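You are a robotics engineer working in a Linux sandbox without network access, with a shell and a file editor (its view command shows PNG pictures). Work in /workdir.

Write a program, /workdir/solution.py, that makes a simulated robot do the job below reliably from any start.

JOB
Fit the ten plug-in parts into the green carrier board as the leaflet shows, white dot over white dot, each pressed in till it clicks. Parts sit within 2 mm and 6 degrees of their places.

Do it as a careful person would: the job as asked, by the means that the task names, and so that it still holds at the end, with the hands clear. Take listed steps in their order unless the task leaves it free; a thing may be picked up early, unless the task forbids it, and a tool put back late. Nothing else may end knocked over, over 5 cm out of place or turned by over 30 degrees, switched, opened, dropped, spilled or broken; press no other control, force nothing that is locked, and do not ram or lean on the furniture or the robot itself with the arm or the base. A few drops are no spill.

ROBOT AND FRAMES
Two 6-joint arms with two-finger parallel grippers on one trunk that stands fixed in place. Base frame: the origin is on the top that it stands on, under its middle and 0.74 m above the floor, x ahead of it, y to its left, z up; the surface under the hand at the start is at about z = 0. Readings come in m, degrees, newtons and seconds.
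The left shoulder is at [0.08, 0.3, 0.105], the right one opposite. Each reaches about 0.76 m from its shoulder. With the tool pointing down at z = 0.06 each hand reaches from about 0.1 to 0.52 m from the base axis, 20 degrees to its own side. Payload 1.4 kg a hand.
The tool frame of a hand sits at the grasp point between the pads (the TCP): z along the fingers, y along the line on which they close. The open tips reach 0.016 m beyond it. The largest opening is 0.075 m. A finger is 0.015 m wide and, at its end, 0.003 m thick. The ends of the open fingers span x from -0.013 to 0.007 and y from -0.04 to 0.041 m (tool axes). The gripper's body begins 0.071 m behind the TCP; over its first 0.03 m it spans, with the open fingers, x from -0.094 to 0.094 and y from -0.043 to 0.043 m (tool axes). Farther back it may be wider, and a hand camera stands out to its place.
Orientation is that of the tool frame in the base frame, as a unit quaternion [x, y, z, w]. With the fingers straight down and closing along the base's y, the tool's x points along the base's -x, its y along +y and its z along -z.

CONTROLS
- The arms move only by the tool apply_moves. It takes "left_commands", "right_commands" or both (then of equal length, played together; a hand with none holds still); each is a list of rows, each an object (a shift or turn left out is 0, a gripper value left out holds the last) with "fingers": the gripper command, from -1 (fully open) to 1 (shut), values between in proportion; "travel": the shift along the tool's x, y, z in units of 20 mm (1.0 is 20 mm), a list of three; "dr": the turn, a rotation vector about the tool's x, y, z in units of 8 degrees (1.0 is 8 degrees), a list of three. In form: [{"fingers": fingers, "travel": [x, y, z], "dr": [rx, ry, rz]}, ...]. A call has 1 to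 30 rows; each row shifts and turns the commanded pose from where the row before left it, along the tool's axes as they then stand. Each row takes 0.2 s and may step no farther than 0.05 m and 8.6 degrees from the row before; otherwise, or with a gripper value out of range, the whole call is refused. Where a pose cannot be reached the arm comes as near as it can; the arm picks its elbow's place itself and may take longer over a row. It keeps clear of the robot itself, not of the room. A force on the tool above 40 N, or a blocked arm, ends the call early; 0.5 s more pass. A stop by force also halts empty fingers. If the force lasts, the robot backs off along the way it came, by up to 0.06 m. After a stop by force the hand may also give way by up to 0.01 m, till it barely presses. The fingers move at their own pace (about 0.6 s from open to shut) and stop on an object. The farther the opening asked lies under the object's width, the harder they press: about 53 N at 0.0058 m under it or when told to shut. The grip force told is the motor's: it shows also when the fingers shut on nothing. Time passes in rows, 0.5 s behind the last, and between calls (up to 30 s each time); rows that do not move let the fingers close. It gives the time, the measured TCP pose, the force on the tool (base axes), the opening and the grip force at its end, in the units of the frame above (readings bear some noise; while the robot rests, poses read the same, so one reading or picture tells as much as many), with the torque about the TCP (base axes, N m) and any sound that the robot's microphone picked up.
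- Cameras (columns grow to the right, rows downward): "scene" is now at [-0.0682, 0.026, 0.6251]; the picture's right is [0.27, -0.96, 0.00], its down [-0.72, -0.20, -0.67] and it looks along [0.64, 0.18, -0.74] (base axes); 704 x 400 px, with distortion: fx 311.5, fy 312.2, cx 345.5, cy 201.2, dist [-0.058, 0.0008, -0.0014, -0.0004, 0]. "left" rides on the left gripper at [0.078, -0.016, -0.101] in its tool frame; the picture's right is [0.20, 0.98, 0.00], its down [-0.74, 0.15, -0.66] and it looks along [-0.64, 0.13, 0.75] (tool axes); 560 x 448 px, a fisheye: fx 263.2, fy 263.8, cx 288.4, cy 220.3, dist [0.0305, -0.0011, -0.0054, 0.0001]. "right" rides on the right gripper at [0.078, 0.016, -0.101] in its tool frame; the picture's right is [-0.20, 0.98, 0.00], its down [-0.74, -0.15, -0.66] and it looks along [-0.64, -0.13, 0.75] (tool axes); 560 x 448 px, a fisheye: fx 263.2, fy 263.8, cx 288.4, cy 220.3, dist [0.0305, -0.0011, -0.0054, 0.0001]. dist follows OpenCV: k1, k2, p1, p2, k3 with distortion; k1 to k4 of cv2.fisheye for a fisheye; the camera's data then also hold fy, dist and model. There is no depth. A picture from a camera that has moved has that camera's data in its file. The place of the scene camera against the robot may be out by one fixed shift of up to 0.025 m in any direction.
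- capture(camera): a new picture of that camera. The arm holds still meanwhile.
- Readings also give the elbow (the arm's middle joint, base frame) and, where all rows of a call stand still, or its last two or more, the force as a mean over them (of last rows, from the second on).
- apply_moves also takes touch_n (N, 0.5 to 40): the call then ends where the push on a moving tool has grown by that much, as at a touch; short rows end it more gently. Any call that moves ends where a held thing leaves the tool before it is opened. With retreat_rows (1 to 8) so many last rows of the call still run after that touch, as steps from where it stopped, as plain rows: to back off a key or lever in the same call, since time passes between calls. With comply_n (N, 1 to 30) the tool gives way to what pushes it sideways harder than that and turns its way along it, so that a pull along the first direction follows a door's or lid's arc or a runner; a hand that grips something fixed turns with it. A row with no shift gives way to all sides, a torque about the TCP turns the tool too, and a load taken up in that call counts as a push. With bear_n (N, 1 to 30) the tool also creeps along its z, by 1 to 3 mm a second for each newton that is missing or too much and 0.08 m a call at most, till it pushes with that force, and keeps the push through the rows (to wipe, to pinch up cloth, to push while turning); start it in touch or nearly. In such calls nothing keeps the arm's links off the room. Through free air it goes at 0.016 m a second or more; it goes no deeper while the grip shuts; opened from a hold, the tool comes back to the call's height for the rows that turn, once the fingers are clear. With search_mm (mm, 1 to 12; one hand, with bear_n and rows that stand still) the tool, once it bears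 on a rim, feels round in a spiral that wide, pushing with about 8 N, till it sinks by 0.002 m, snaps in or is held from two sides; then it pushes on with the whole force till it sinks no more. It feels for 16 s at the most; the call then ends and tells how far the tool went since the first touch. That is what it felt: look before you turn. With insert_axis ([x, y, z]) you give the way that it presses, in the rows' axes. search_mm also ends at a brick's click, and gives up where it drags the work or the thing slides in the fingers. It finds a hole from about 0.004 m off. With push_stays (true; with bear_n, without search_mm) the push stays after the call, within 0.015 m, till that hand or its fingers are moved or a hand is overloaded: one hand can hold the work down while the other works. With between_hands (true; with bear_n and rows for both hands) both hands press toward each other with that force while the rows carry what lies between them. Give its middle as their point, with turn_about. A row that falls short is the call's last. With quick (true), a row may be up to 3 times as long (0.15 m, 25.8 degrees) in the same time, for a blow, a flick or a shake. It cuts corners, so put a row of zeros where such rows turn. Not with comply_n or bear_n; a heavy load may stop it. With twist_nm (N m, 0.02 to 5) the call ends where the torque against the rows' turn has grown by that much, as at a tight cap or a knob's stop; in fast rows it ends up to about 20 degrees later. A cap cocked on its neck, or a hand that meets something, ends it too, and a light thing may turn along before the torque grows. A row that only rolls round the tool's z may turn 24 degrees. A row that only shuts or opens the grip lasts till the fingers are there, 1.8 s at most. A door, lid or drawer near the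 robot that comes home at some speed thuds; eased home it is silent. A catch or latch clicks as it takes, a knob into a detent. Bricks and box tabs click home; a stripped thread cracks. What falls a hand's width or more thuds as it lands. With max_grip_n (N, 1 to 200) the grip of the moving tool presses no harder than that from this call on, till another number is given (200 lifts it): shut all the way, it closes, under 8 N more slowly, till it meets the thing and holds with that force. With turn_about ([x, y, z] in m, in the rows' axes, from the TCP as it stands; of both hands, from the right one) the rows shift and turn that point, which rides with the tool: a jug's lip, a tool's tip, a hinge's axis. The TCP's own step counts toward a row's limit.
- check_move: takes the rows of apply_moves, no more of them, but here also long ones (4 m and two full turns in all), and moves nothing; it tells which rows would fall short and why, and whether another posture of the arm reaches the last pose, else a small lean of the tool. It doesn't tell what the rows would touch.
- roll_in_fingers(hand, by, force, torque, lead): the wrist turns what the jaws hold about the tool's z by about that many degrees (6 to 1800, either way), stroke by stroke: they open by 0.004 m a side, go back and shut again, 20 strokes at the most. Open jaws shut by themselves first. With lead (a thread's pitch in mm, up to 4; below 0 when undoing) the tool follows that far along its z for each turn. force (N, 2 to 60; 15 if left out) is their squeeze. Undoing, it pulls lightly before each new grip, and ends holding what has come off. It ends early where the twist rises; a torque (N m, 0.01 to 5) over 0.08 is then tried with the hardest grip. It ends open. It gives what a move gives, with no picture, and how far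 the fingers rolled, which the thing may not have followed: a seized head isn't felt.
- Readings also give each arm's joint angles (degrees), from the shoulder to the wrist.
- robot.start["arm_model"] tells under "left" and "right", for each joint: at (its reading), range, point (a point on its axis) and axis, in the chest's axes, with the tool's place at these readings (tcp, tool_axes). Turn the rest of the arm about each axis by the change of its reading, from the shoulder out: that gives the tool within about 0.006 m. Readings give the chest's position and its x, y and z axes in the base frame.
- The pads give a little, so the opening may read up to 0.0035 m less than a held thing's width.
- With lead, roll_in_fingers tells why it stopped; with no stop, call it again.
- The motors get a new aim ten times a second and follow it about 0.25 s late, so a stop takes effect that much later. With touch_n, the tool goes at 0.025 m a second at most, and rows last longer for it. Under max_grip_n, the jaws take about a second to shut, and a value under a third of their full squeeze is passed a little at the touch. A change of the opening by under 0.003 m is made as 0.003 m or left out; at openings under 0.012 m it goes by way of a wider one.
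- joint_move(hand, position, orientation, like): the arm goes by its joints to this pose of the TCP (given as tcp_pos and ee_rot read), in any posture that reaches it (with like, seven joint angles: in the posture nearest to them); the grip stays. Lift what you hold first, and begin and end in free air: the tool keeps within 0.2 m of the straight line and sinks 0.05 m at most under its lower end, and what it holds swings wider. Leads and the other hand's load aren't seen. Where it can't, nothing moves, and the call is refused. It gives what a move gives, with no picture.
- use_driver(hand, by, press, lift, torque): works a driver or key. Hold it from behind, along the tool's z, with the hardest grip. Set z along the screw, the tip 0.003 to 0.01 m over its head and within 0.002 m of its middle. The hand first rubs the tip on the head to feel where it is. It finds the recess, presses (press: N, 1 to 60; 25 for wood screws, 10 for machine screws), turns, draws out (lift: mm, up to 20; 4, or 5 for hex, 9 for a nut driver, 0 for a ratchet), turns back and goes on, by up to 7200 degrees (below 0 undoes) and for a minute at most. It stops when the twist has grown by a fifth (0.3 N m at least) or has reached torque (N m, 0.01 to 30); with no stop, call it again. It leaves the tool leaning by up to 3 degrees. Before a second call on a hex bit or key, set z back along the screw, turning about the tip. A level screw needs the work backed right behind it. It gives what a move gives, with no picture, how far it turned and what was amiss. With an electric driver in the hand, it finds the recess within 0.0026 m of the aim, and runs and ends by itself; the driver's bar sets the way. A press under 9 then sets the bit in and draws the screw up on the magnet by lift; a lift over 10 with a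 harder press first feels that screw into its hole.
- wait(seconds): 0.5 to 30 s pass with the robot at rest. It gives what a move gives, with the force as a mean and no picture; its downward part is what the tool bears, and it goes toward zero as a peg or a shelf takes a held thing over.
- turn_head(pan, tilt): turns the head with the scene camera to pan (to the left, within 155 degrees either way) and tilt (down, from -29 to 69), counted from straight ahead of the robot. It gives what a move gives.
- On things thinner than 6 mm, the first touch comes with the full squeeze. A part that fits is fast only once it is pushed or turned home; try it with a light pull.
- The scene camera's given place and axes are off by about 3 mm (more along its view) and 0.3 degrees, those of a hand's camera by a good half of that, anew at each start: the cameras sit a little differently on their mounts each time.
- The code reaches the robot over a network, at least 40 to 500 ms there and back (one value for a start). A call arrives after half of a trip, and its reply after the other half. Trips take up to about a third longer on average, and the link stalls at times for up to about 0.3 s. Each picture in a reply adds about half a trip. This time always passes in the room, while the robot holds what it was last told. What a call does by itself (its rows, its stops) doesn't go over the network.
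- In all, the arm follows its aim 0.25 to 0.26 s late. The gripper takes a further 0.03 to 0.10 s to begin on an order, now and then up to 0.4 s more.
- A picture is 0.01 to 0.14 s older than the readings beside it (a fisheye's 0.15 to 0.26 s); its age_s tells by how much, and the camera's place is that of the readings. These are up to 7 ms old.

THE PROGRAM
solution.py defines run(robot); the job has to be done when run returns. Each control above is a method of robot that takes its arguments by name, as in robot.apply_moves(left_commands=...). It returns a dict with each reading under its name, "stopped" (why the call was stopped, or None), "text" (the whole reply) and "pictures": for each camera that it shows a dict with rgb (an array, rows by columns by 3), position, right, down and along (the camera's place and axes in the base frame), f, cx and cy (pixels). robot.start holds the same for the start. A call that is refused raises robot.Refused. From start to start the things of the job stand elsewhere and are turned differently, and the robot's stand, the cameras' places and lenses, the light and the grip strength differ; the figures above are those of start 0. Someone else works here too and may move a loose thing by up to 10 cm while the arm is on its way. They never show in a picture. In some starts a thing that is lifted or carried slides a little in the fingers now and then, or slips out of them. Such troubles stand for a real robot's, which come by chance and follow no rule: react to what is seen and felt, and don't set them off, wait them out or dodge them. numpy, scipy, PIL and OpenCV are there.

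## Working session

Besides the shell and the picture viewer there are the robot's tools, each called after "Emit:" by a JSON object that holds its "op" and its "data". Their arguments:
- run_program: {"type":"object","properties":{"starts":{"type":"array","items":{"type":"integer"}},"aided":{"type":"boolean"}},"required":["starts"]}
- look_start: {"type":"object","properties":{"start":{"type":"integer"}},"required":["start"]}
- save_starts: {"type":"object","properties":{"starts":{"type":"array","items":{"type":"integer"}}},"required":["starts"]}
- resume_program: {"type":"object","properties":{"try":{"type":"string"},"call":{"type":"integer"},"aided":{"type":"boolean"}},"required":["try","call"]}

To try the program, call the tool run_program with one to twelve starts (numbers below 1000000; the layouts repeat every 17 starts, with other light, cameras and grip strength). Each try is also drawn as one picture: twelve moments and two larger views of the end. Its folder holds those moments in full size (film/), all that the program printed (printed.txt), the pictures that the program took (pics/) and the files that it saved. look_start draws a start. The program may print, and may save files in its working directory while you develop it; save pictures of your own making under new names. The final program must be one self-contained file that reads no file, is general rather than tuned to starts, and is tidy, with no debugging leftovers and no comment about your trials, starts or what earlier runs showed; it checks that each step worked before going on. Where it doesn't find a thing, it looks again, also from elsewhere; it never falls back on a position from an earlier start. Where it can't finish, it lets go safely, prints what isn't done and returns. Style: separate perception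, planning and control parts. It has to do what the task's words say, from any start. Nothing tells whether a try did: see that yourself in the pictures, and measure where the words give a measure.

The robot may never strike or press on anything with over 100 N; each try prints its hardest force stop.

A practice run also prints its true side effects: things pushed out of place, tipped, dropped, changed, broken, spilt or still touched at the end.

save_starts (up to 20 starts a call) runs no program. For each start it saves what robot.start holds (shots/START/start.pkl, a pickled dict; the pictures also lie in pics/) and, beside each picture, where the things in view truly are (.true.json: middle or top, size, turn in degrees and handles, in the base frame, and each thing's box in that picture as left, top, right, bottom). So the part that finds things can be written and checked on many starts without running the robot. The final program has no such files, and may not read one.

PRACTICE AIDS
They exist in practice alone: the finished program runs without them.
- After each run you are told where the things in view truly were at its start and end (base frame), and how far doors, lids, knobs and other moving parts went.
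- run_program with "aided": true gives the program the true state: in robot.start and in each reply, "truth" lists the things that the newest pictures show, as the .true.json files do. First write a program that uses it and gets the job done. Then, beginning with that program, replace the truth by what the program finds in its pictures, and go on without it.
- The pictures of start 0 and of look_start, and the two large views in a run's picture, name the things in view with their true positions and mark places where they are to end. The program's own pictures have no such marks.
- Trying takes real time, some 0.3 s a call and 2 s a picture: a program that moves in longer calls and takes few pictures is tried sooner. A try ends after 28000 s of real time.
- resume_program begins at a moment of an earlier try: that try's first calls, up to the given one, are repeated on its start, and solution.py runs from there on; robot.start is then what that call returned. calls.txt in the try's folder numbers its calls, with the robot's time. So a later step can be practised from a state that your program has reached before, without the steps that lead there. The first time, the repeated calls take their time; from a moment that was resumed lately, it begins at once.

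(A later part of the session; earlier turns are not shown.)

Emit:
{"op": "run_program", "data": {"starts": [0,8,2,1,3,4], "aided": true}}

```text
start 0: the program ran to its end; ended at 831 s after 469 calls; force stops 0; side effects: none; picture: runs/027_start0/film.png
truly, at the start (base frame, m): motor driver module middle [0.454, 0.183, 0.011], turned 81.0 degrees; motor driver module middle [0.312, 0.427, 0.011], turned -140.0 degrees; motor driver module middle [0.205, -0.064, 0.011], turned 59.0 degrees; regulator module middle [0.136, 0.222, 0.01], turned 90.0 degrees; processor module middle [0.298, 0.009, 0.007], turned 168.0 degrees; motion sensor module middle [0.09, 0.462, 0.009], turned 8.0 degrees; radio module middle [0.188, 0.226, 0.01], turned -91.0 degrees; power relay middle [0.156, 0.295, 0.009], turned 177.0 degrees; fuse cartridge middle [0.359, 0.343, 0.005], turned 67.0 degrees; round buzzer middle [0.46, 0.044, 0.009], turned -158.0 degrees; leaflet middle [0.599, 0.219, 0.133], turned -93.0 degrees
truly, at the end (base frame, m): motor driver module middle [0.361, 0.262, 0.028], turned -90.0 degrees; motor driver module middle [0.361, 0.216, 0.028], turned -90.0 degrees; motor driver module middle [0.361, 0.17, 0.028], turned -90.0 degrees; regulator module middle [0.361, 0.121, 0.028], turned -90.0 degrees; processor module middle [0.315, 0.248, 0.025], turned -90.0 degrees; motion sensor module middle [0.315, 0.182, 0.027], turned -90.0 degrees; radio module middle [0.315, 0.126, 0.028], turned -90.0 degrees; power relay middle [0.271, 0.248, 0.03], turned 90.0 degrees; fuse cartridge middle [0.271, 0.19, 0.028], turned -90.0 degrees; round buzzer middle [0.271, 0.132, 0.026], turned -10.0 degrees
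40s]    grasped w 20.70 N 52.70 off [ 1.  -0.3 -1.3 -0.  -3.1  0.2]
[416 742s]    in hand p 0.87 [-1.2 -0.2 -0.7] | vs truth [1. 1. 1.] yaw 1 tilt 90/90
[419 754s]    in hand same (0.64, 0, 1) | vs truth [ 1. -2.  2.] yaw 0 tilt 6/7
[424 760s] ===== 8 fuse [120.   -0.   10.1]
[424 760s]    plan left 6.0 w 10.00 pitch 0 cant 0 final
[428 769s]    seen exactly fuse 0.79 [122.   -2.9   0. ] y90.1 whole [('fus', 0.791, 90)] | vs truth [ 0. -3.  0.] yaw 0 tilt 0/0
[428 769s]    seen fuse 0.35 [  5.5 -69.2   0. ] y45.0   | vs truth [-117.  -69.    0.] yaw -45 tilt 0/0
[428 769s]    plan left 7.0 w 10.00 pitch 0 cant 0 final
[434 776s]    grasped w 9.00 N 53.60 off [-0.2 -0.3  0.1  0.  -0.  -0.2]
[436 778s]    in hand p 0.68 [0.4 0.2 0.2] | vs truth [ 1. -2.  0.] yaw -0 tilt 0/0
[439 786s]    call left 0 {'sync': 1} [270.8 189.6  63.7] F [-2.9, 2.2, -2.0] w 9.00 
[440 786s]    socket b 0.81 [-0.5 -0.2 -0. ] same (0.79, 0, 0) OFF [-0.1, -0.6, 17.5, 0.2, -0.5, -0.1]
[449 798s]    LANDED aimed [0. 0.] by readings [ 1.1  0.8  3.   2.3 -1.7  0.3] F [-4.3, 2.7, 5.7] 8 [0.6, -0.5, -1] [-0.2, -0.2, -1]
[450 799s]    call left 5 {'bear_n': 12} [270.8 190.   48.7] F [-1.4, -1.3, 12.1] w 9.00 
[451 799s]    socket b 0.80 [-0.7  0.3 -1. ] same (0.78, 0, 0) OFF [0.7, 1.0, 3.6, 2.4, -1.7, 0.2]
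[452 803s]    call left 8 {'bear_n': 20} [270.6 189.3  47.9] F [-0.9, -2.9, 21.4] w 9.00 
[453 805s]    call left 8 {'bear_n': 30} [268.6 190.   43.9] F [0.9, -5.0, 29.8] w 9.00 
[454 806s]    call left 0 {'sync': 1} [270.  189.5  48.7] F [1.6, -0.9, 2.7] w 9.00 
[454 806s]    miss [1.9 1.2 0. ] drift [0.7 1.  0. ]
[456 808s]    call left 0 {'sync': 1} [271.7 188.2  62.4] F [-1.3, 2.1, -0.1] w 9.00 
[457 808s]    socket b 0.81 [-0.4  0.   0. ] same (0.67, 0, 1) OFF [-0.3, -1.1, 18.5, -0.1, -0.4, -0.4]
[459 812s]    LANDED aimed [-0.33 -0.5 ] by readings [-0.   0.4  0.5  1.9 -1.3  0.1] F [-4.0, 2.0, 3.8] 1 [0.2, -0.1, -1] [0.2, -0.1, -1]
[460 814s]    call left 5 {'bear_n': 12} [271.3 187.4  43.6] F [0.3, -1.0, 11.9] w 9.00 
[461 814s]    socket b 0.80 [-0.4  0.2 -0.8] same (0.65, 0, 1) OFF [-0.4, 0.3, 0.6, 1.9, -1.4, -0.1]
[462 817s]    call left 8 {'bear_n': 20} [271.2 187.1  42. ] F [-1.5, -1.9, 21.6] w 9.00 heard: snap
[463 818s]    call left 0 {'sync': 1} [270.7 187.7  43.6] F [-1.4, -0.3, -1.7] w 9.00 
[464 818s]    socket b 0.80 [-1.  -0.4 -0. ] same (0.67, 0, 1) OFF [-0.7, 0.4, -0.1, 1.8, -1.6, -0.2]
All ten parts are fitted.
real 350 waiting 273 cpu 57 MB 287 calls 469 sim 830.9

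start 8: the program ran to its end; ended at 749 s after 469 calls; force stops 0; side effects: none; picture: runs/027_start8/film.png
truly, at the start (base frame, m): motor driver module middle [0.299, 0.547, 0.011], turned 99.0 degrees; motor driver module middle [0.421, 0.313, 0.011], turned 31.0 degrees; motor driver module middle [0.307, 0.093, 0.011], turned -92.0 degrees; regulator module middle [0.119, 0.448, 0.01], turned 84.0 degrees; processor module middle [0.349, 0.019, 0.007], turned -58.0 degrees; motion sensor module middle [0.326, 0.599, 0.009], turned 85.0 degrees; radio module middle [0.188, 0.219, 0.01], turned 110.0 degrees; power relay middle [0.122, 0.078, 0.009], turned 67.0 degrees; fuse cartridge middle [0.454, 0.248, 0.005], turned -33.0 degrees; round buzzer middle [0.364, 0.115, 0.009], turned 113.0 degrees; leaflet middle [0.61, 0.315, 0.133], turned -92.0 degrees
truly, at the end (base frame, m): motor driver module middle [0.361, 0.362, 0.028], turned -90.0 degrees; motor driver module middle [0.361, 0.27, 0.028], turned -90.0 degrees; motor driver module middle [0.361, 0.316, 0.028], turned -90.0 degrees; regulator module middle [0.361, 0.221, 0.028], turned -90.0 degrees; processor module middle [0.315, 0.348, 0.025], turned -90.0 degrees; motion sensor module middle [0.315, 0.282, 0.027], turned -90.0 degrees; radio module middle [0.315, 0.226, 0.028], turned -90.0 degrees; power relay middle [0.271, 0.348, 0.03], turned -90.0 degrees; fuse cartridge middle [0.271, 0.29, 0.028], turned 91.0 degrees; round buzzer middle [0.271, 0.232, 0.026], turned -98.0 degrees
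0s]    call left 0 {'sync': 1} [271.1 346.9  45.7] F [-1.6, -0.7, -0.9] w 22.90 
[410 650s]    socket b 0.84 [ 0.4 -0.6 -0.5] same (0.73, 0, 0) OFF [0.0, 0.2, -0.3, 3.0, 0.7, -0.0]
[413 653s] ===== 8 fuse [456.6 247.9   5. ]
[413 653s]    plan left 13.0 w 22.00 pitch 0 cant 0 [456.6 237.9   5. ] y180.0 up [0. 1. 0.]
[417 662s]    seen exactly fuse 0.92 [459. 254.   5.] y-32.7 whole [('fus', 0.922, -33), ('fus', 0.921, -32), ('fus', 0.835, 147), ('fus', 0.819, 56), ('fus', 0.804, -120)] | vs truth [-0. -2.  0.] yaw 0 tilt 90/90
[417 662s]    plan left 35.0 w 22.00 pitch 49 cant 0 [453.5 245.5   0. ] y0.0 up [0. 0. 1.]
[421 675s]    seen exactly fuse 0.89 [460.5 257.8   5. ] y-32.5 whole [('fus', 0.885, -32), ('fus', 0.778, 145), ('fus', 0.743, 56), ('fus', 0.728, -120)] | vs truth [ 1.  1. -0.] yaw 1 tilt 90/90
[421 675s]    plan left 35.0 w 22.00 pitch 48 cant 0 [455.1 249.3   0. ] y0.0 up [0. 0. 1.]
[426 682s]    grasped w 20.80 N 58.20 off [ 2.   0.2  0.7 -0.1 -2.8 -0. ]
[428 684s]    in hand p 0.82 [-1.5 -0.  -0.9] | vs truth [1. 1. 2.] yaw 0 tilt 90/90
[431 693s]    in hand same (0.6, 0, 1) | vs truth [-0. -1. -0.] yaw -0 tilt 6/7
[436 698s] ===== 8 fuse [455.1 249.3  10.1]
[436 698s]    plan left 0.0 w 22.00 pitch 0 cant 0 final
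[440 709s]    seen exactly fuse 0.81 [456.9 249.7   0. ] y0.2 whole [('fus', 0.809, 0), ('fus', 0.519, 10)] | vs truth [-0. -2.  0.] yaw 1 tilt 0/0
[440 709s]    plan left 0.0 w 22.00 pitch 0 cant 0 final
[446 715s]    grasped w 21.20 N 58.30 off [-0.3 -1.3  1.8  0.3  0.1  0.1]
[448 717s]    in hand p 0.77 [-0.3  0.4 -0.2] | vs truth [ 0. -3. -1.] yaw -3 tilt 0/1
[451 726s]    call left 0 {'sync': 1} [271.4 288.4  64.9] F [-2.0, -0.7, 0.0] w 21.00 
[452 726s]    socket b 0.83 [ 0.1  0.2 -0.6] same (0.85, 0, 0) OFF [0.2, -1.2, 18.3, 0.2, -0.1, -0.5]
[460 734s]    LANDED aimed [0. 0.] by readings [ 0.2 -0.4  2.7  2.6 -0.2  0. ] F [-3.1, 0.7, 5.2] 7 [0.1, -0.2, -3] [0.2, 0.4, 0]
[461 736s]    call left 5 {'bear_n': 12} [272.1 288.5  48.8] F [2.1, 1.0, 13.9] w 21.00 
[462 736s]    socket b 0.80 [-0.1  0.4 -1. ] same (0.83, 0, 0) OFF [0.1, -0.5, 2.7, 2.6, -0.2, -0.1]
[463 739s]    call left 8 {'bear_n': 20} [272.4 288.5  44.3] F [3.3, 0.8, 18.1] w 21.00 heard: snap
[464 740s]    call left 0 {'sync': 1} [271.3 288.3  45. ] F [-4.9, -1.0, -1.0] w 21.00 
[465 740s]    socket b 0.79 [ 0.6 -0.8 -0.5] same (0.58, 0, 1) OFF [0.5, -0.8, -1.8, 2.4, -0.2, -0.3]
All ten parts are fitted.
real 330 waiting 255 cpu 59 MB 302 calls 469 sim 748.8

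start 2: the program ran to its end; ended at 614 s after 412 calls; force stops 1, the hardest at 40 N; side effects: none; picture: runs/027_start2/film.png
truly, at the start (base frame, m): motor driver module middle [0.291, 0.455, 0.011], turned 102.0 degrees; motor driver module middle [0.16, 0.228, 0.011], turned -16.0 degrees; motor driver module middle [0.072, 0.114, 0.011], turned -62.0 degrees; regulator module middle [0.463, 0.439, 0.01], turned -69.0 degrees; processor module middle [0.134, 0.447, 0.007], turned -33.0 degrees; motion sensor module middle [0.103, 0.57, 0.009], turned 53.0 degrees; radio module middle [0.174, 0.003, 0.01], turned -177.0 degrees; power relay middle [0.456, 0.208, 0.009], turned -12.0 degrees; fuse cartridge middle [0.482, 0.493, 0.005], turned -63.0 degrees; round buzzer middle [0.415, 0.105, 0.009], turned 65.0 degrees; leaflet middle [0.613, 0.294, 0.133], turned -89.0 degrees
truly, at the end (base frame, m): motor driver module middle [0.361, 0.362, 0.028], turned -90.0 degrees; motor driver module middle [0.361, 0.316, 0.028], turned -90.0 degrees; motor driver module middle [0.361, 0.27, 0.028], turned -90.0 degrees; regulator module middle [0.361, 0.221, 0.028], turned -90.0 degrees; processor module middle [0.315, 0.348, 0.025], turned -90.0 degrees; motion sensor module middle [0.315, 0.282, 0.027], turned -90.0 degrees; radio module middle [0.315, 0.226, 0.028], turned -90.0 degrees; power relay middle [0.271, 0.348, 0.03], turned 90.0 degrees; fuse cartridge middle [0.271, 0.29, 0.028], turned -90.0 degrees; round buzzer middle [0.271, 0.232, 0.026], turned 97.0 degrees
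-0.7, -1.3, 2.0] w 17.10 heard: snap | stopped in row 4 (left hand): the force on the tool passed its limit at 40 N (the readings are from after the stop); the commanded pose is now the measured one
[356 528s]    call left 0 {'sync': 1} [271.3 348.2  44.6] F [-1.2, 0.0, -1.8] w 17.10 
[357 528s]    MOVED? (0.49, 0, 0) [(-0.2, 0.55, 5554), (-0.3, 0.54, 5568), (0.6, 0.52, 5545), (-3.5, 0.35, 6566)]
[357 528s]    socket b 0.70 [-2.3 -1.2  1. ] p 0.55 [ 0.2 -0.   0.1] OFF [-1.9, -0.5, -3.1, 1.6, 0.0, 0.2]
[360 531s] ===== 8 fuse [481.3 496.6   5. ]
[360 531s]    plan left 35.2 w 22.00 pitch 49 cant -8 [320. 120.   0.] y120.0 up [0. 0. 1.]
[364 540s]    seen exactly fuse 0.87 [491. 500.   5.] y-62.6 whole [('fus', 0.872, -63), ('fus', 0.698, 119), ('fus', 0.656, -150), ('fus', 0.647, 25)] | vs truth [ 0.  2. -0.] yaw 0 tilt 90/90
[364 540s]    plan left 35.2 w 22.00 pitch 49 cant -8 [320. 120.   0.] y120.0 up [0. 0. 1.]
[370 548s]    grasped w 21.20 N 52.70 off [ 0.   -0.    0.   -0.22 -0.05  0.  ]
[372 549s]    in hand p 0.64 [-1.8  0.5 -1.2] | vs truth [0. 1. 1.] yaw 1 tilt 91/93
[376 565s]    in hand same (0.65, 0, 0) | vs truth [ 1. -0. -0.] yaw 5 tilt 6/8
[381 570s] ===== 8 fuse [320.  120.   10.1]
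[381 570s]    plan left 7.0 w 10.00 pitch 0 cant 0 final
[384 576s]    seen exactly fuse 0.82 [319.5 120.    0. ] y114.7 whole [('fus', 0.819, 115)] | vs truth [ 1. -0.  0.] yaw -0 tilt 0/0
[384 576s]    plan left 7.0 w 10.00 pitch 0 cant 0 final
[390 581s]    grasped w 9.00 N 53.30 off [-0.3 -0.9  0.8 -0.1  0.1  0.2]
[392 583s]    in hand p 0.60 [-0.5  0.2 -0.3] | vs truth [0. 0. 1.] yaw 1 tilt 0/1
[396 593s]    call left 0 {'sync': 1} [272.2 290.3  65.4] F [-2.8, 0.6, -1.3] w 9.00 
[397 593s]    socket b 0.82 [-0.  -0.3 -0.6] same (0.8, 0, 0) OFF [-1.4, 1.5, 20.2, -0.8, -0.4, 0.1]
[402 598s]    LANDED aimed [0. 0.] by readings [-0.7 -0.6  2.  -2.9 -0.6  0.3] F [-3.8, -1.0, 6.3] 4 [0.6, 0.1, -2] [-0.3, -0.3, 0]
[403 600s]    call left 5 {'bear_n': 12} [271.7 289.2  46.4] F [-0.3, 0.0, 13.5] w 9.00 
[404 600s]    socket b 0.80 [ 0.  -0.1 -0.9] same (0.71, 0, 0) OFF [-0.2, -0.5, 1.5, -2.7, -0.6, 0.1]
[405 602s]    call left 8 {'bear_n': 20} [271.8 289.7  45.2] F [0.5, 2.5, 23.4] w 9.00 heard: snap
[406 603s]    call left 0 {'sync': 1} [271.1 290.2  46. ] F [-4.4, -3.2, -2.5] w 9.00 
[407 603s]    socket b 0.80 [-0.7 -0.7 -0.5] same (0.72, 0, 0) OFF [-0.4, -0.3, 0.6, -2.6, -0.8, 0.1]
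All ten parts are fitted.
real 266 waiting 211 cpu 41 MB 292 calls 412 sim 614.0

start 1: the program ran to its end; ended at 938 s after 523 calls; force stops 0; side effects: none; picture: runs/027_start1/film.png
truly, at the start (base frame, m): motor driver module middle [0.328, 0.174, 0.011], turned 88.0 degrees; motor driver module middle [0.148, 0.246, 0.011], turned -128.0 degrees; motor driver module middle [0.281, -0.234, 0.011], turned -136.0 degrees; regulator module middle [0.08, -0.028, 0.01], turned -45.0 degrees; processor module middle [0.342, -0.29, 0.007], turned 20.0 degrees; motion sensor module middle [0.375, -0.139, 0.009], turned -56.0 degrees; radio module middle [0.413, -0.021, 0.01], turned 116.0 degrees; power relay middle [0.364, -0.206, 0.009], turned 20.0 degrees; fuse cartridge middle [0.397, 0.037, 0.005], turned 106.0 degrees; round buzzer middle [0.203, -0.193, 0.009], turned -145.0 degrees; leaflet middle [0.551, 0.002, 0.133], turned -88.0 degrees
truly, at the end (base frame, m): motor driver module middle [0.311, 0.062, 0.028], turned -90.0 degrees; motor driver module middle [0.311, -0.03, 0.028], turned -90.0 degrees; motor driver module middle [0.311, 0.016, 0.028], turned -91.0 degrees; regulator module middle [0.311, -0.079, 0.028], turned -91.0 degrees; processor module middle [0.265, 0.048, 0.025], turned -90.0 degrees; motion sensor module middle [0.265, -0.018, 0.027], turned -90.0 degrees; radio module middle [0.265, -0.074, 0.028], turned -90.0 degrees; power relay middle [0.221, 0.048, 0.03], turned 90.0 degrees; fuse cartridge middle [0.221, -0.01, 0.028], turned -90.0 degrees; round buzzer middle [0.221, -0.068, 0.026], turned -146.0 degrees
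. -0.] yaw 0 tilt 90/90
[456 832s]    plan left 100.0 w 20.00 pitch 0 cant 0 [325.  151.3   5. ] y-150.0 up [0. 1. 0.]
[461 838s]    grasped w 18.80 N 58.20 off [ 0.2 -1.4 -1.   0.1  0.1  0. ]
[463 840s]    in hand p 0.71 [-0.1 -0.1 -0.1] | vs truth [-1.  1. -1.] yaw 0 tilt 90/90
[465 847s]    MOVED? (0.39, 0, 0) [(0.1, 0.79, 2672), (0.1, 0.79, 2682), (0.2, 0.79, 2663), (-4.4, 0.6, 4187), (0.2, 0.79, 2661)]
[465 847s]    in hand p 0.79 [-0.1  0.1 -0.1] | vs truth [-1.  2. -1.] yaw -0 tilt 90/90
[470 852s] ===== 8 fuse [320. 160.   5.]
[470 852s]    plan left 35.0 w 22.00 pitch 48 cant 0 [320. 160.   0.] y0.0 up [0. 0. 1.]
[474 862s]    seen exactly fuse 0.88 [326.1 151.9   5. ] y-150.3 whole [('fus', 0.882, -150), ('fus', 0.776, 118), ('fus', 0.767, 117), ('fus', 0.757, 29), ('fus', 0.744, -58)] | vs truth [-2.  2. -0.] yaw -0 tilt 90/90
[474 862s]    plan left 35.0 w 22.00 pitch 48 cant 0 [321.2 160.6   0. ] y0.0 up [0. 0. 1.]
[480 870s]    grasped w 20.60 N 58.00 off [ 1.6 -0.4  0.   0.1 -3.  -0.4]
[482 872s]    in hand p 0.86 [-0.3 -0.3 -0.2] | vs truth [-3.  1.  0.] yaw -0 tilt 90/90
[485 881s]    in hand same (0.66, 0, 1) | vs truth [-1.  1.  1.] yaw -0 tilt 6/6
[490 887s] ===== 8 fuse [321.2 160.6  10.1]
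[490 887s]    plan left 6.0 w 10.00 pitch 0 cant 0 final
[494 896s]    seen exactly fuse 0.83 [320.7 159.9   0. ] y-0.6 whole [('fus', 0.828, -1)] | vs truth [-1. -0.  0.] yaw -1 tilt 0/0
[494 896s]    plan left 6.0 w 10.00 pitch 0 cant 0 final
[500 902s]    grasped w 8.80 N 58.20 off [ 0.1 -0.3 -0.8  0.2 -0.1  0. ]
[502 903s]    in hand p 0.69 [0. 0. 0.] | vs truth [-1.  0.  0.] yaw 0 tilt 0/1
[505 911s]    call left 0 {'sync': 1} [220.6 -11.1  64.4] F [0.0, 1.4, -1.6] w 8.80 
[506 911s]    socket b 0.82 [ 0.6 -0.6  0.2] same (0.85, 0, 0) OFF [1.0, 0.9, 19.1, 0.2, 0.0, 0.3]
[513 919s]    LANDED aimed [0. 0.] by readings [-0.5  0.6  3.4 -0.6  0.7  0.1] F [-1.9, 4.4, 2.3] 6 [0.1, 0.7, 0] [0.2, 0.2, 0]
[514 920s]    call left 5 {'bear_n': 12} [220.6 -10.7  48.1] F [1.4, -3.5, 13.1] w 8.80 
[515 920s]    socket b 0.81 [ 0.7  0.4 -1.5] same (0.82, 0, 0) OFF [-0.0, -0.5, 4.4, -0.5, 0.7, -0.3]
[516 923s]    call left 8 {'bear_n': 20} [220.4 -11.   43. ] F [2.0, -4.8, 19.5] w 8.80 heard: snap
[517 924s]    call left 0 {'sync': 1} [220.2 -10.   45. ] F [-1.2, 5.1, -2.3] w 8.80 
[518 924s]    socket b 0.81 [-0.4 -0.2 -0.1] same (0.73, 0, 0) OFF [0.5, -0.2, -0.0, -0.2, 0.3, -0.3]
All ten parts are fitted.
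real 404 waiting 288 cpu 95 MB 297 calls 523 sim 937.8

start 3: the program ran to its end; ended at 1285 s after 700 calls; force stops 3, the hardest at 40 N; side effects: none; picture: runs/027_start3/film.png
truly, at the start (base frame, m): motor driver module middle [0.421, 0.38, 0.011], turned -156.0 degrees; motor driver module middle [0.119, 0.133, 0.011], turned 112.0 degrees; motor driver module middle [0.416, -0.091, 0.011], turned 100.0 degrees; regulator module middle [0.299, 0.334, 0.01], turned -69.0 degrees; processor module middle [0.121, -0.133, 0.007], turned 94.0 degrees; motion sensor module middle [0.159, 0.214, 0.009], turned 79.0 degrees; radio module middle [0.35, 0.266, 0.01], turned 77.0 degrees; power relay middle [0.168, 0.054, 0.009], turned 115.0 degrees; round buzzer middle [0.204, -0.061, 0.009], turned 90.0 degrees; leaflet middle [0.612, 0.07, 0.133], turned -90.0 degrees
truly, at the end (base frame, m): motor driver module middle [0.361, 0.162, 0.028], turned -90.0 degrees; motor driver module middle [0.361, 0.07, 0.028], turned -90.0 degrees; motor driver module middle [0.361, 0.116, 0.028], turned -90.0 degrees; regulator module middle [0.361, 0.021, 0.028], turned -90.0 degrees; processor module middle [0.315, 0.148, 0.025], turned -90.0 degrees; motion sensor module middle [0.315, 0.082, 0.027], turned -90.0 degrees; radio module middle [0.315, 0.026, 0.028], turned -90.0 degrees; power relay middle [0.271, 0.148, 0.03], turned -90.0 degrees; fuse cartridge middle [0.271, 0.09, 0.028], turned -90.0 degrees; round buzzer middle [0.271, 0.032, 0.026], turned 90.0 degrees
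4.7, 4.2, -2.3] w 8.80 
[654 1212s]    socket b 0.82 [-0.7  0.3 -0.4] same (0.85, 0, 0) OFF [-0.1, -0.3, 1.2, -1.1, 1.9, -0.2]
[657 1216s] ===== 7 relay [124.5 -82.9  12.5]
[657 1216s]    plan left 7.0 w 18.00 pitch 0 cant 0 final
[660 1220s]    seen exactly relay 0.84 [122.7 -83.5   0. ] y29.6 whole [('rel', 0.841, 30), ('rel', 0.564, 118)] | vs truth [-1. -4. -0.] yaw -0 tilt 0/0
[660 1220s]    plan left 7.0 w 18.00 pitch 0 cant 0 final
[665 1227s]    grasped w 16.80 N 53.90 off [-0.5  0.8  0.9 -0.2 -0.  -0.1]
[667 1228s]    in hand p 0.77 [0.4 0.7 0.2] | vs truth [-0. -3.  0.] yaw 1 tilt 0/0
[671 1240s]    call left 0 {'sync': 1} [270.9 145.4  66.9] F [-2.5, 2.7, -2.2] w 16.80 
[672 1240s]    socket b 0.75 [-1.1 -1.2  1.8] same (0.7, 0, 0) OFF [-3.2, -1.1, 15.5, -1.2, 0.1, -0.0]
[677 1247s]    LANDED aimed [0. 0.] by readings [ 0.5  1.6 -0.4  1.8 -1.4  0.1] F [0.1, 0.1, 3.6] 4 [-0.5, 0.7, -1] [-0.2, 0.3, -1]
[678 1249s]    call left 5 {'bear_n': 12} [269.7 148.5  50.3] F [-0.3, -1.2, 11.4] w 16.80 
[679 1249s]    socket b 0.67 [-0.1 -0.9 -0.7] same (0.69, 0, 0) OFF [1.2, 2.1, 3.9, 3.3, -2.7, 0.6]
[680 1252s]    call left 8 {'bear_n': 20} [270.  148.7  49.6] F [1.0, -2.0, 20.9] w 16.80 
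[681 1255s]    call left 8 {'bear_n': 30} [268.2 150.   47. ] F [1.3, -2.3, 30.3] w 16.80 
[682 1256s]    call left 0 {'sync': 1} [269.3 149.3  51.4] F [1.0, -2.7, 2.1] w 16.80 
[682 1256s]    miss [2.3 2.3 0. ] drift [1.2 2.  0. ]
[684 1258s]    call left 0 {'sync': 1} [272.1 147.6  64.2] F [0.5, -1.7, 0.7] w 16.80 
[685 1258s]    socket b 0.74 [-1.3 -0.3  1.8] same (0.7, 0, 0) OFF [-0.1, -1.3, 15.1, -1.0, -0.0, 0.7]
[690 1265s]    LANDED aimed [-0.6 -1. ] by readings [-1.8 -0.1  0.5  1.7 -1.2 -0.1] F [-2.1, 1.3, 6.1] 4 [-0.5, -0.6, -2] [-0.3, -0.2, -1]
[691 1267s]    call left 5 {'bear_n': 12} [272.5 145.8  48.9] F [-1.6, -1.1, 12.1] w 16.80 
[692 1267s]    socket b 0.71 [-1.  -0.6  0. ] same (0.69, 0, 0) OFF [-1.3, -0.8, 2.5, 2.2, -1.7, 0.3]
[693 1271s]    call left 8 {'bear_n': 20} [271.4 145.7  45.3] F [-1.5, -0.2, 1.1] w 16.80 heard: snap | stopped in row 8 (left hand): the force on the tool passed its limit at 40 N (the readings are from after the stop); the commanded pose is now the measured one
[694 1272s]    call left 0 {'sync': 1} [271.2 145.8  45.4] F [-2.3, 2.4, -1.5] w 16.80 
[695 1272s]    socket b 0.70 [-1.7 -1.1  0.5] same (0.61, 0, 0) OFF [-1.7, -0.2, -1.5, 2.0, -1.9, 0.1]
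All ten parts are fitted.
real 471 waiting 369 cpu 85 MB 302 calls 700 sim 1285.2

start 4: the program ran to its end; ended at 1997 s after 977 calls; force stops 0; side effects: none; picture: runs/027_start4/film.png
truly, at the start (base frame, m): motor driver module middle [0.438, 0.19, 0.011], turned 96.0 degrees; motor driver module middle [0.183, 0.24, 0.011], turned -175.0 degrees; motor driver module middle [0.424, -0.142, 0.011], turned 36.0 degrees; regulator module middle [0.333, -0.093, 0.01], turned -92.0 degrees; processor module middle [0.175, 0.006, 0.007], turned 48.0 degrees; motion sensor module middle [0.418, 0.323, 0.009], turned -1.0 degrees; radio module middle [0.138, -0.179, 0.01], turned -37.0 degrees; power relay middle [0.436, 0.083, 0.009], turned -44.0 degrees; fuse cartridge middle [0.362, 0.237, 0.005], turned 78.0 degrees; round buzzer middle [0.236, -0.108, 0.009], turned 26.0 degrees; leaflet middle [0.594, 0.005, 0.133], turned -96.0 degrees
truly, at the end (base frame, m): motor driver module middle [0.361, 0.162, 0.028], turned -90.0 degrees; motor driver module middle [0.361, 0.116, 0.028], turned -90.0 degrees; motor driver module middle [0.361, 0.07, 0.028], turned -90.0 degrees; regulator module middle [0.361, 0.021, 0.028], turned -90.0 degrees; processor module middle [0.315, 0.148, 0.025], turned -90.0 degrees; motion sensor module middle [0.315, 0.105, 0.028], turned 176.0 degrees; radio module middle [0.339, 0.008, 0.028], turned -93.0 degrees; power relay middle [0.271, 0.148, 0.03], turned 91.0 degrees; fuse cartridge middle [0.271, 0.09, 0.028], turned -90.0 degrees; round buzzer middle [0.271, 0.032, 0.026], turned -66.0 degrees
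.1, 0.77, 3686), (-0.1, 0.78, 3680), (-4.5, 0.5, 5273)]
[791 1486s]    in hand p 0.78 [0.1 0.4 0. ] | vs truth [-2.  0. -0.] yaw -0 tilt 90/90
[796 1491s] ===== 8 fuse [360. 320.   5.]
[796 1491s]    plan left 35.0 w 22.00 pitch 48 cant 0 [360. 320.   0.] y0.0 up [0. 0. 1.]
[800 1500s]    seen exactly fuse 0.90 [368.6 320.7   5. ] y-90.4 whole [('fus', 0.896, -90), ('fus', 0.767, 87), ('fus', 0.733, -2), ('fus', 0.72, -177)] | vs truth [-4.  1. -0.] yaw -0 tilt 90/90
[800 1500s]    plan left 35.0 w 22.00 pitch 48 cant 0 [358.5 320.8   0. ] y0.0 up [0. 0. 1.]
[804 1506s]    grasped w 20.90 N 54.00 off [ 0.8  0.9 -0.4 -0.1 -3.  -0. ]
[806 1508s]    in hand p 0.88 [ 0.6 -0.4  0.5] | vs truth [-4.  0. -1.] yaw -0 tilt 90/90
[809 1521s]    in hand same (0.58, 0, 1) | vs truth [-2. -1.  1.] yaw -0 tilt 6/6
[814 1526s] ===== 8 fuse [358.5 320.8  10.1]
[814 1526s]    plan left 6.0 w 10.00 pitch 0 cant 0 final
[817 1531s]    seen exactly fuse 0.78 [360.7 323.6   0. ] y-0.6 whole [('fus', 0.781, -1)] | vs truth [-1. -0.  0.] yaw -1 tilt 0/0
[817 1531s]    plan left 6.0 w 10.00 pitch 0 cant 0 final
[823 1537s]    grasped w 9.00 N 54.20 off [ 1.4  0.5  0.9 -0.1  0.2 -0.2]
[825 1539s]    in hand p 0.59 [ 0.  -0.1  0. ] | vs truth [-2.  1. -0.] yaw -1 tilt 0/1
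[829 1550s]    call left 0 {'sync': 1} [271.   88.5  64.3] F [1.9, -1.8, 0.7] w 9.00 
[830 1550s]    socket b 0.80 [ 0.4 -0.1 -0.1] same (0.81, 0, 0) OFF [-0.1, 0.8, 17.7, 0.2, 0.1, 0.1]
[833 1554s]    LANDED aimed [0. 0.] by readings [-0.7 -0.3  1.1 -1.1  1.5  0. ] F [-3.2, 4.2, 3.0] 2 [-0.2, 0.2, -2] [0.3, 0.1, -2]
[834 1555s]    call left 5 {'bear_n': 12} [270.9  88.2  46.9] F [0.6, -1.7, 12.3] w 9.00 
[835 1555s]    socket b 0.80 [-0.3  0.  -1.2] same (0.77, 0, 0) OFF [0.1, 0.1, 1.4, -1.1, 1.3, 0.1]
[836 1558s]    call left 8 {'bear_n': 20} [270.5  88.   45.2] F [1.1, -2.7, 22.2] w 9.00 heard: snap
[837 1559s]    call left 0 {'sync': 1} [270.1  88.6  46.9] F [-1.6, 2.5, -1.7] w 9.00 
[838 1559s]    socket b 0.80 [-1.1 -0.5 -0.1] same (0.75, 0, 0) OFF [0.3, -0.2, 0.3, -0.9, 1.4, -0.1]
[845 1573s] scene []
[852 1591s] scene []
[854 1593s] scene []
[882 1685s]    seen radio 0.13 [ 125.6 -456.9    0. ] y-105.0   | vs truth [-213. -465.  -18.] yaw -12 tilt 0/90
[909 1772s] scene []
[916 1791s] scene []
[918 1793s] scene []
[946 1887s]    seen radio 0.13 [ 124.2 -457.9   -0. ] y-105.0   | vs truth [-215. -466.  -18.] yaw -12 tilt 0/90
Not fitted: sensor, radio
real 673 waiting 563 cpu 93 MB 299 calls 977 sim 1997.3
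```

```bash
cd /workdir; ls; ls runs | tail -20; wc -l src/*; cat dev/sum.sh; cat dev/brief.sh
```

```text
build.py
dev
old
pics
runs
shots
solution.py
src
start0
tmp
021_start6
022_start6
023_start20
024_start13
024_start20
024_start8
025_start0
025_start13
025_start2
025_start5
025_start7
025_start8
026_start0
026_start2
027_start0
027_start1
027_start2
027_start3
027_start4
027_start8
    14 src/0_head.py
    80 src/a_geometry.py
    86 src/a_kinematics.py
    83 src/b_solids.py
   176 src/b_things.py
   260 src/c_render.py
   234 src/d_views.py
   159 src/d_z_finding.py
   142 src/e_room.py
   240 src/e_z_plans.py
   231 src/f_control.py
   431 src/g_job.py
  2136 total
#!/bin/bash
# notable events of a run
for d in /workdir/runs/$1*; do echo "== $(basename $d): $(tail -2 $d/printed.txt | tr '\n' ' ' | cut -c1-150)"; grep -h "SETBACK\|trouble\|no plan\|bad hold\|Traceback\|Error\|CUT\|REFUSED\|pop\|thud\|stopped\|wide\|in hand: none\|out of reach" $d/printed.txt | sed -E "s/ +/ /g; s/ F \[[^]]*\]//" | cut -c1-${W:-150} | head -${N:-12}; done
#!/bin/bash
# compact view of a run's log
grep -v "sync': 1\|   mount\|calibrate [0-9]" /workdir/runs/$1*/printed.txt | sed -E "s/ +/ /g; s/ F \[[^]]*\]//; s/call (left|right) [0-9]+ //; s/\[\('[a-z]{3}'.*\)\] //" | cut -c1-${W:-170}
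```

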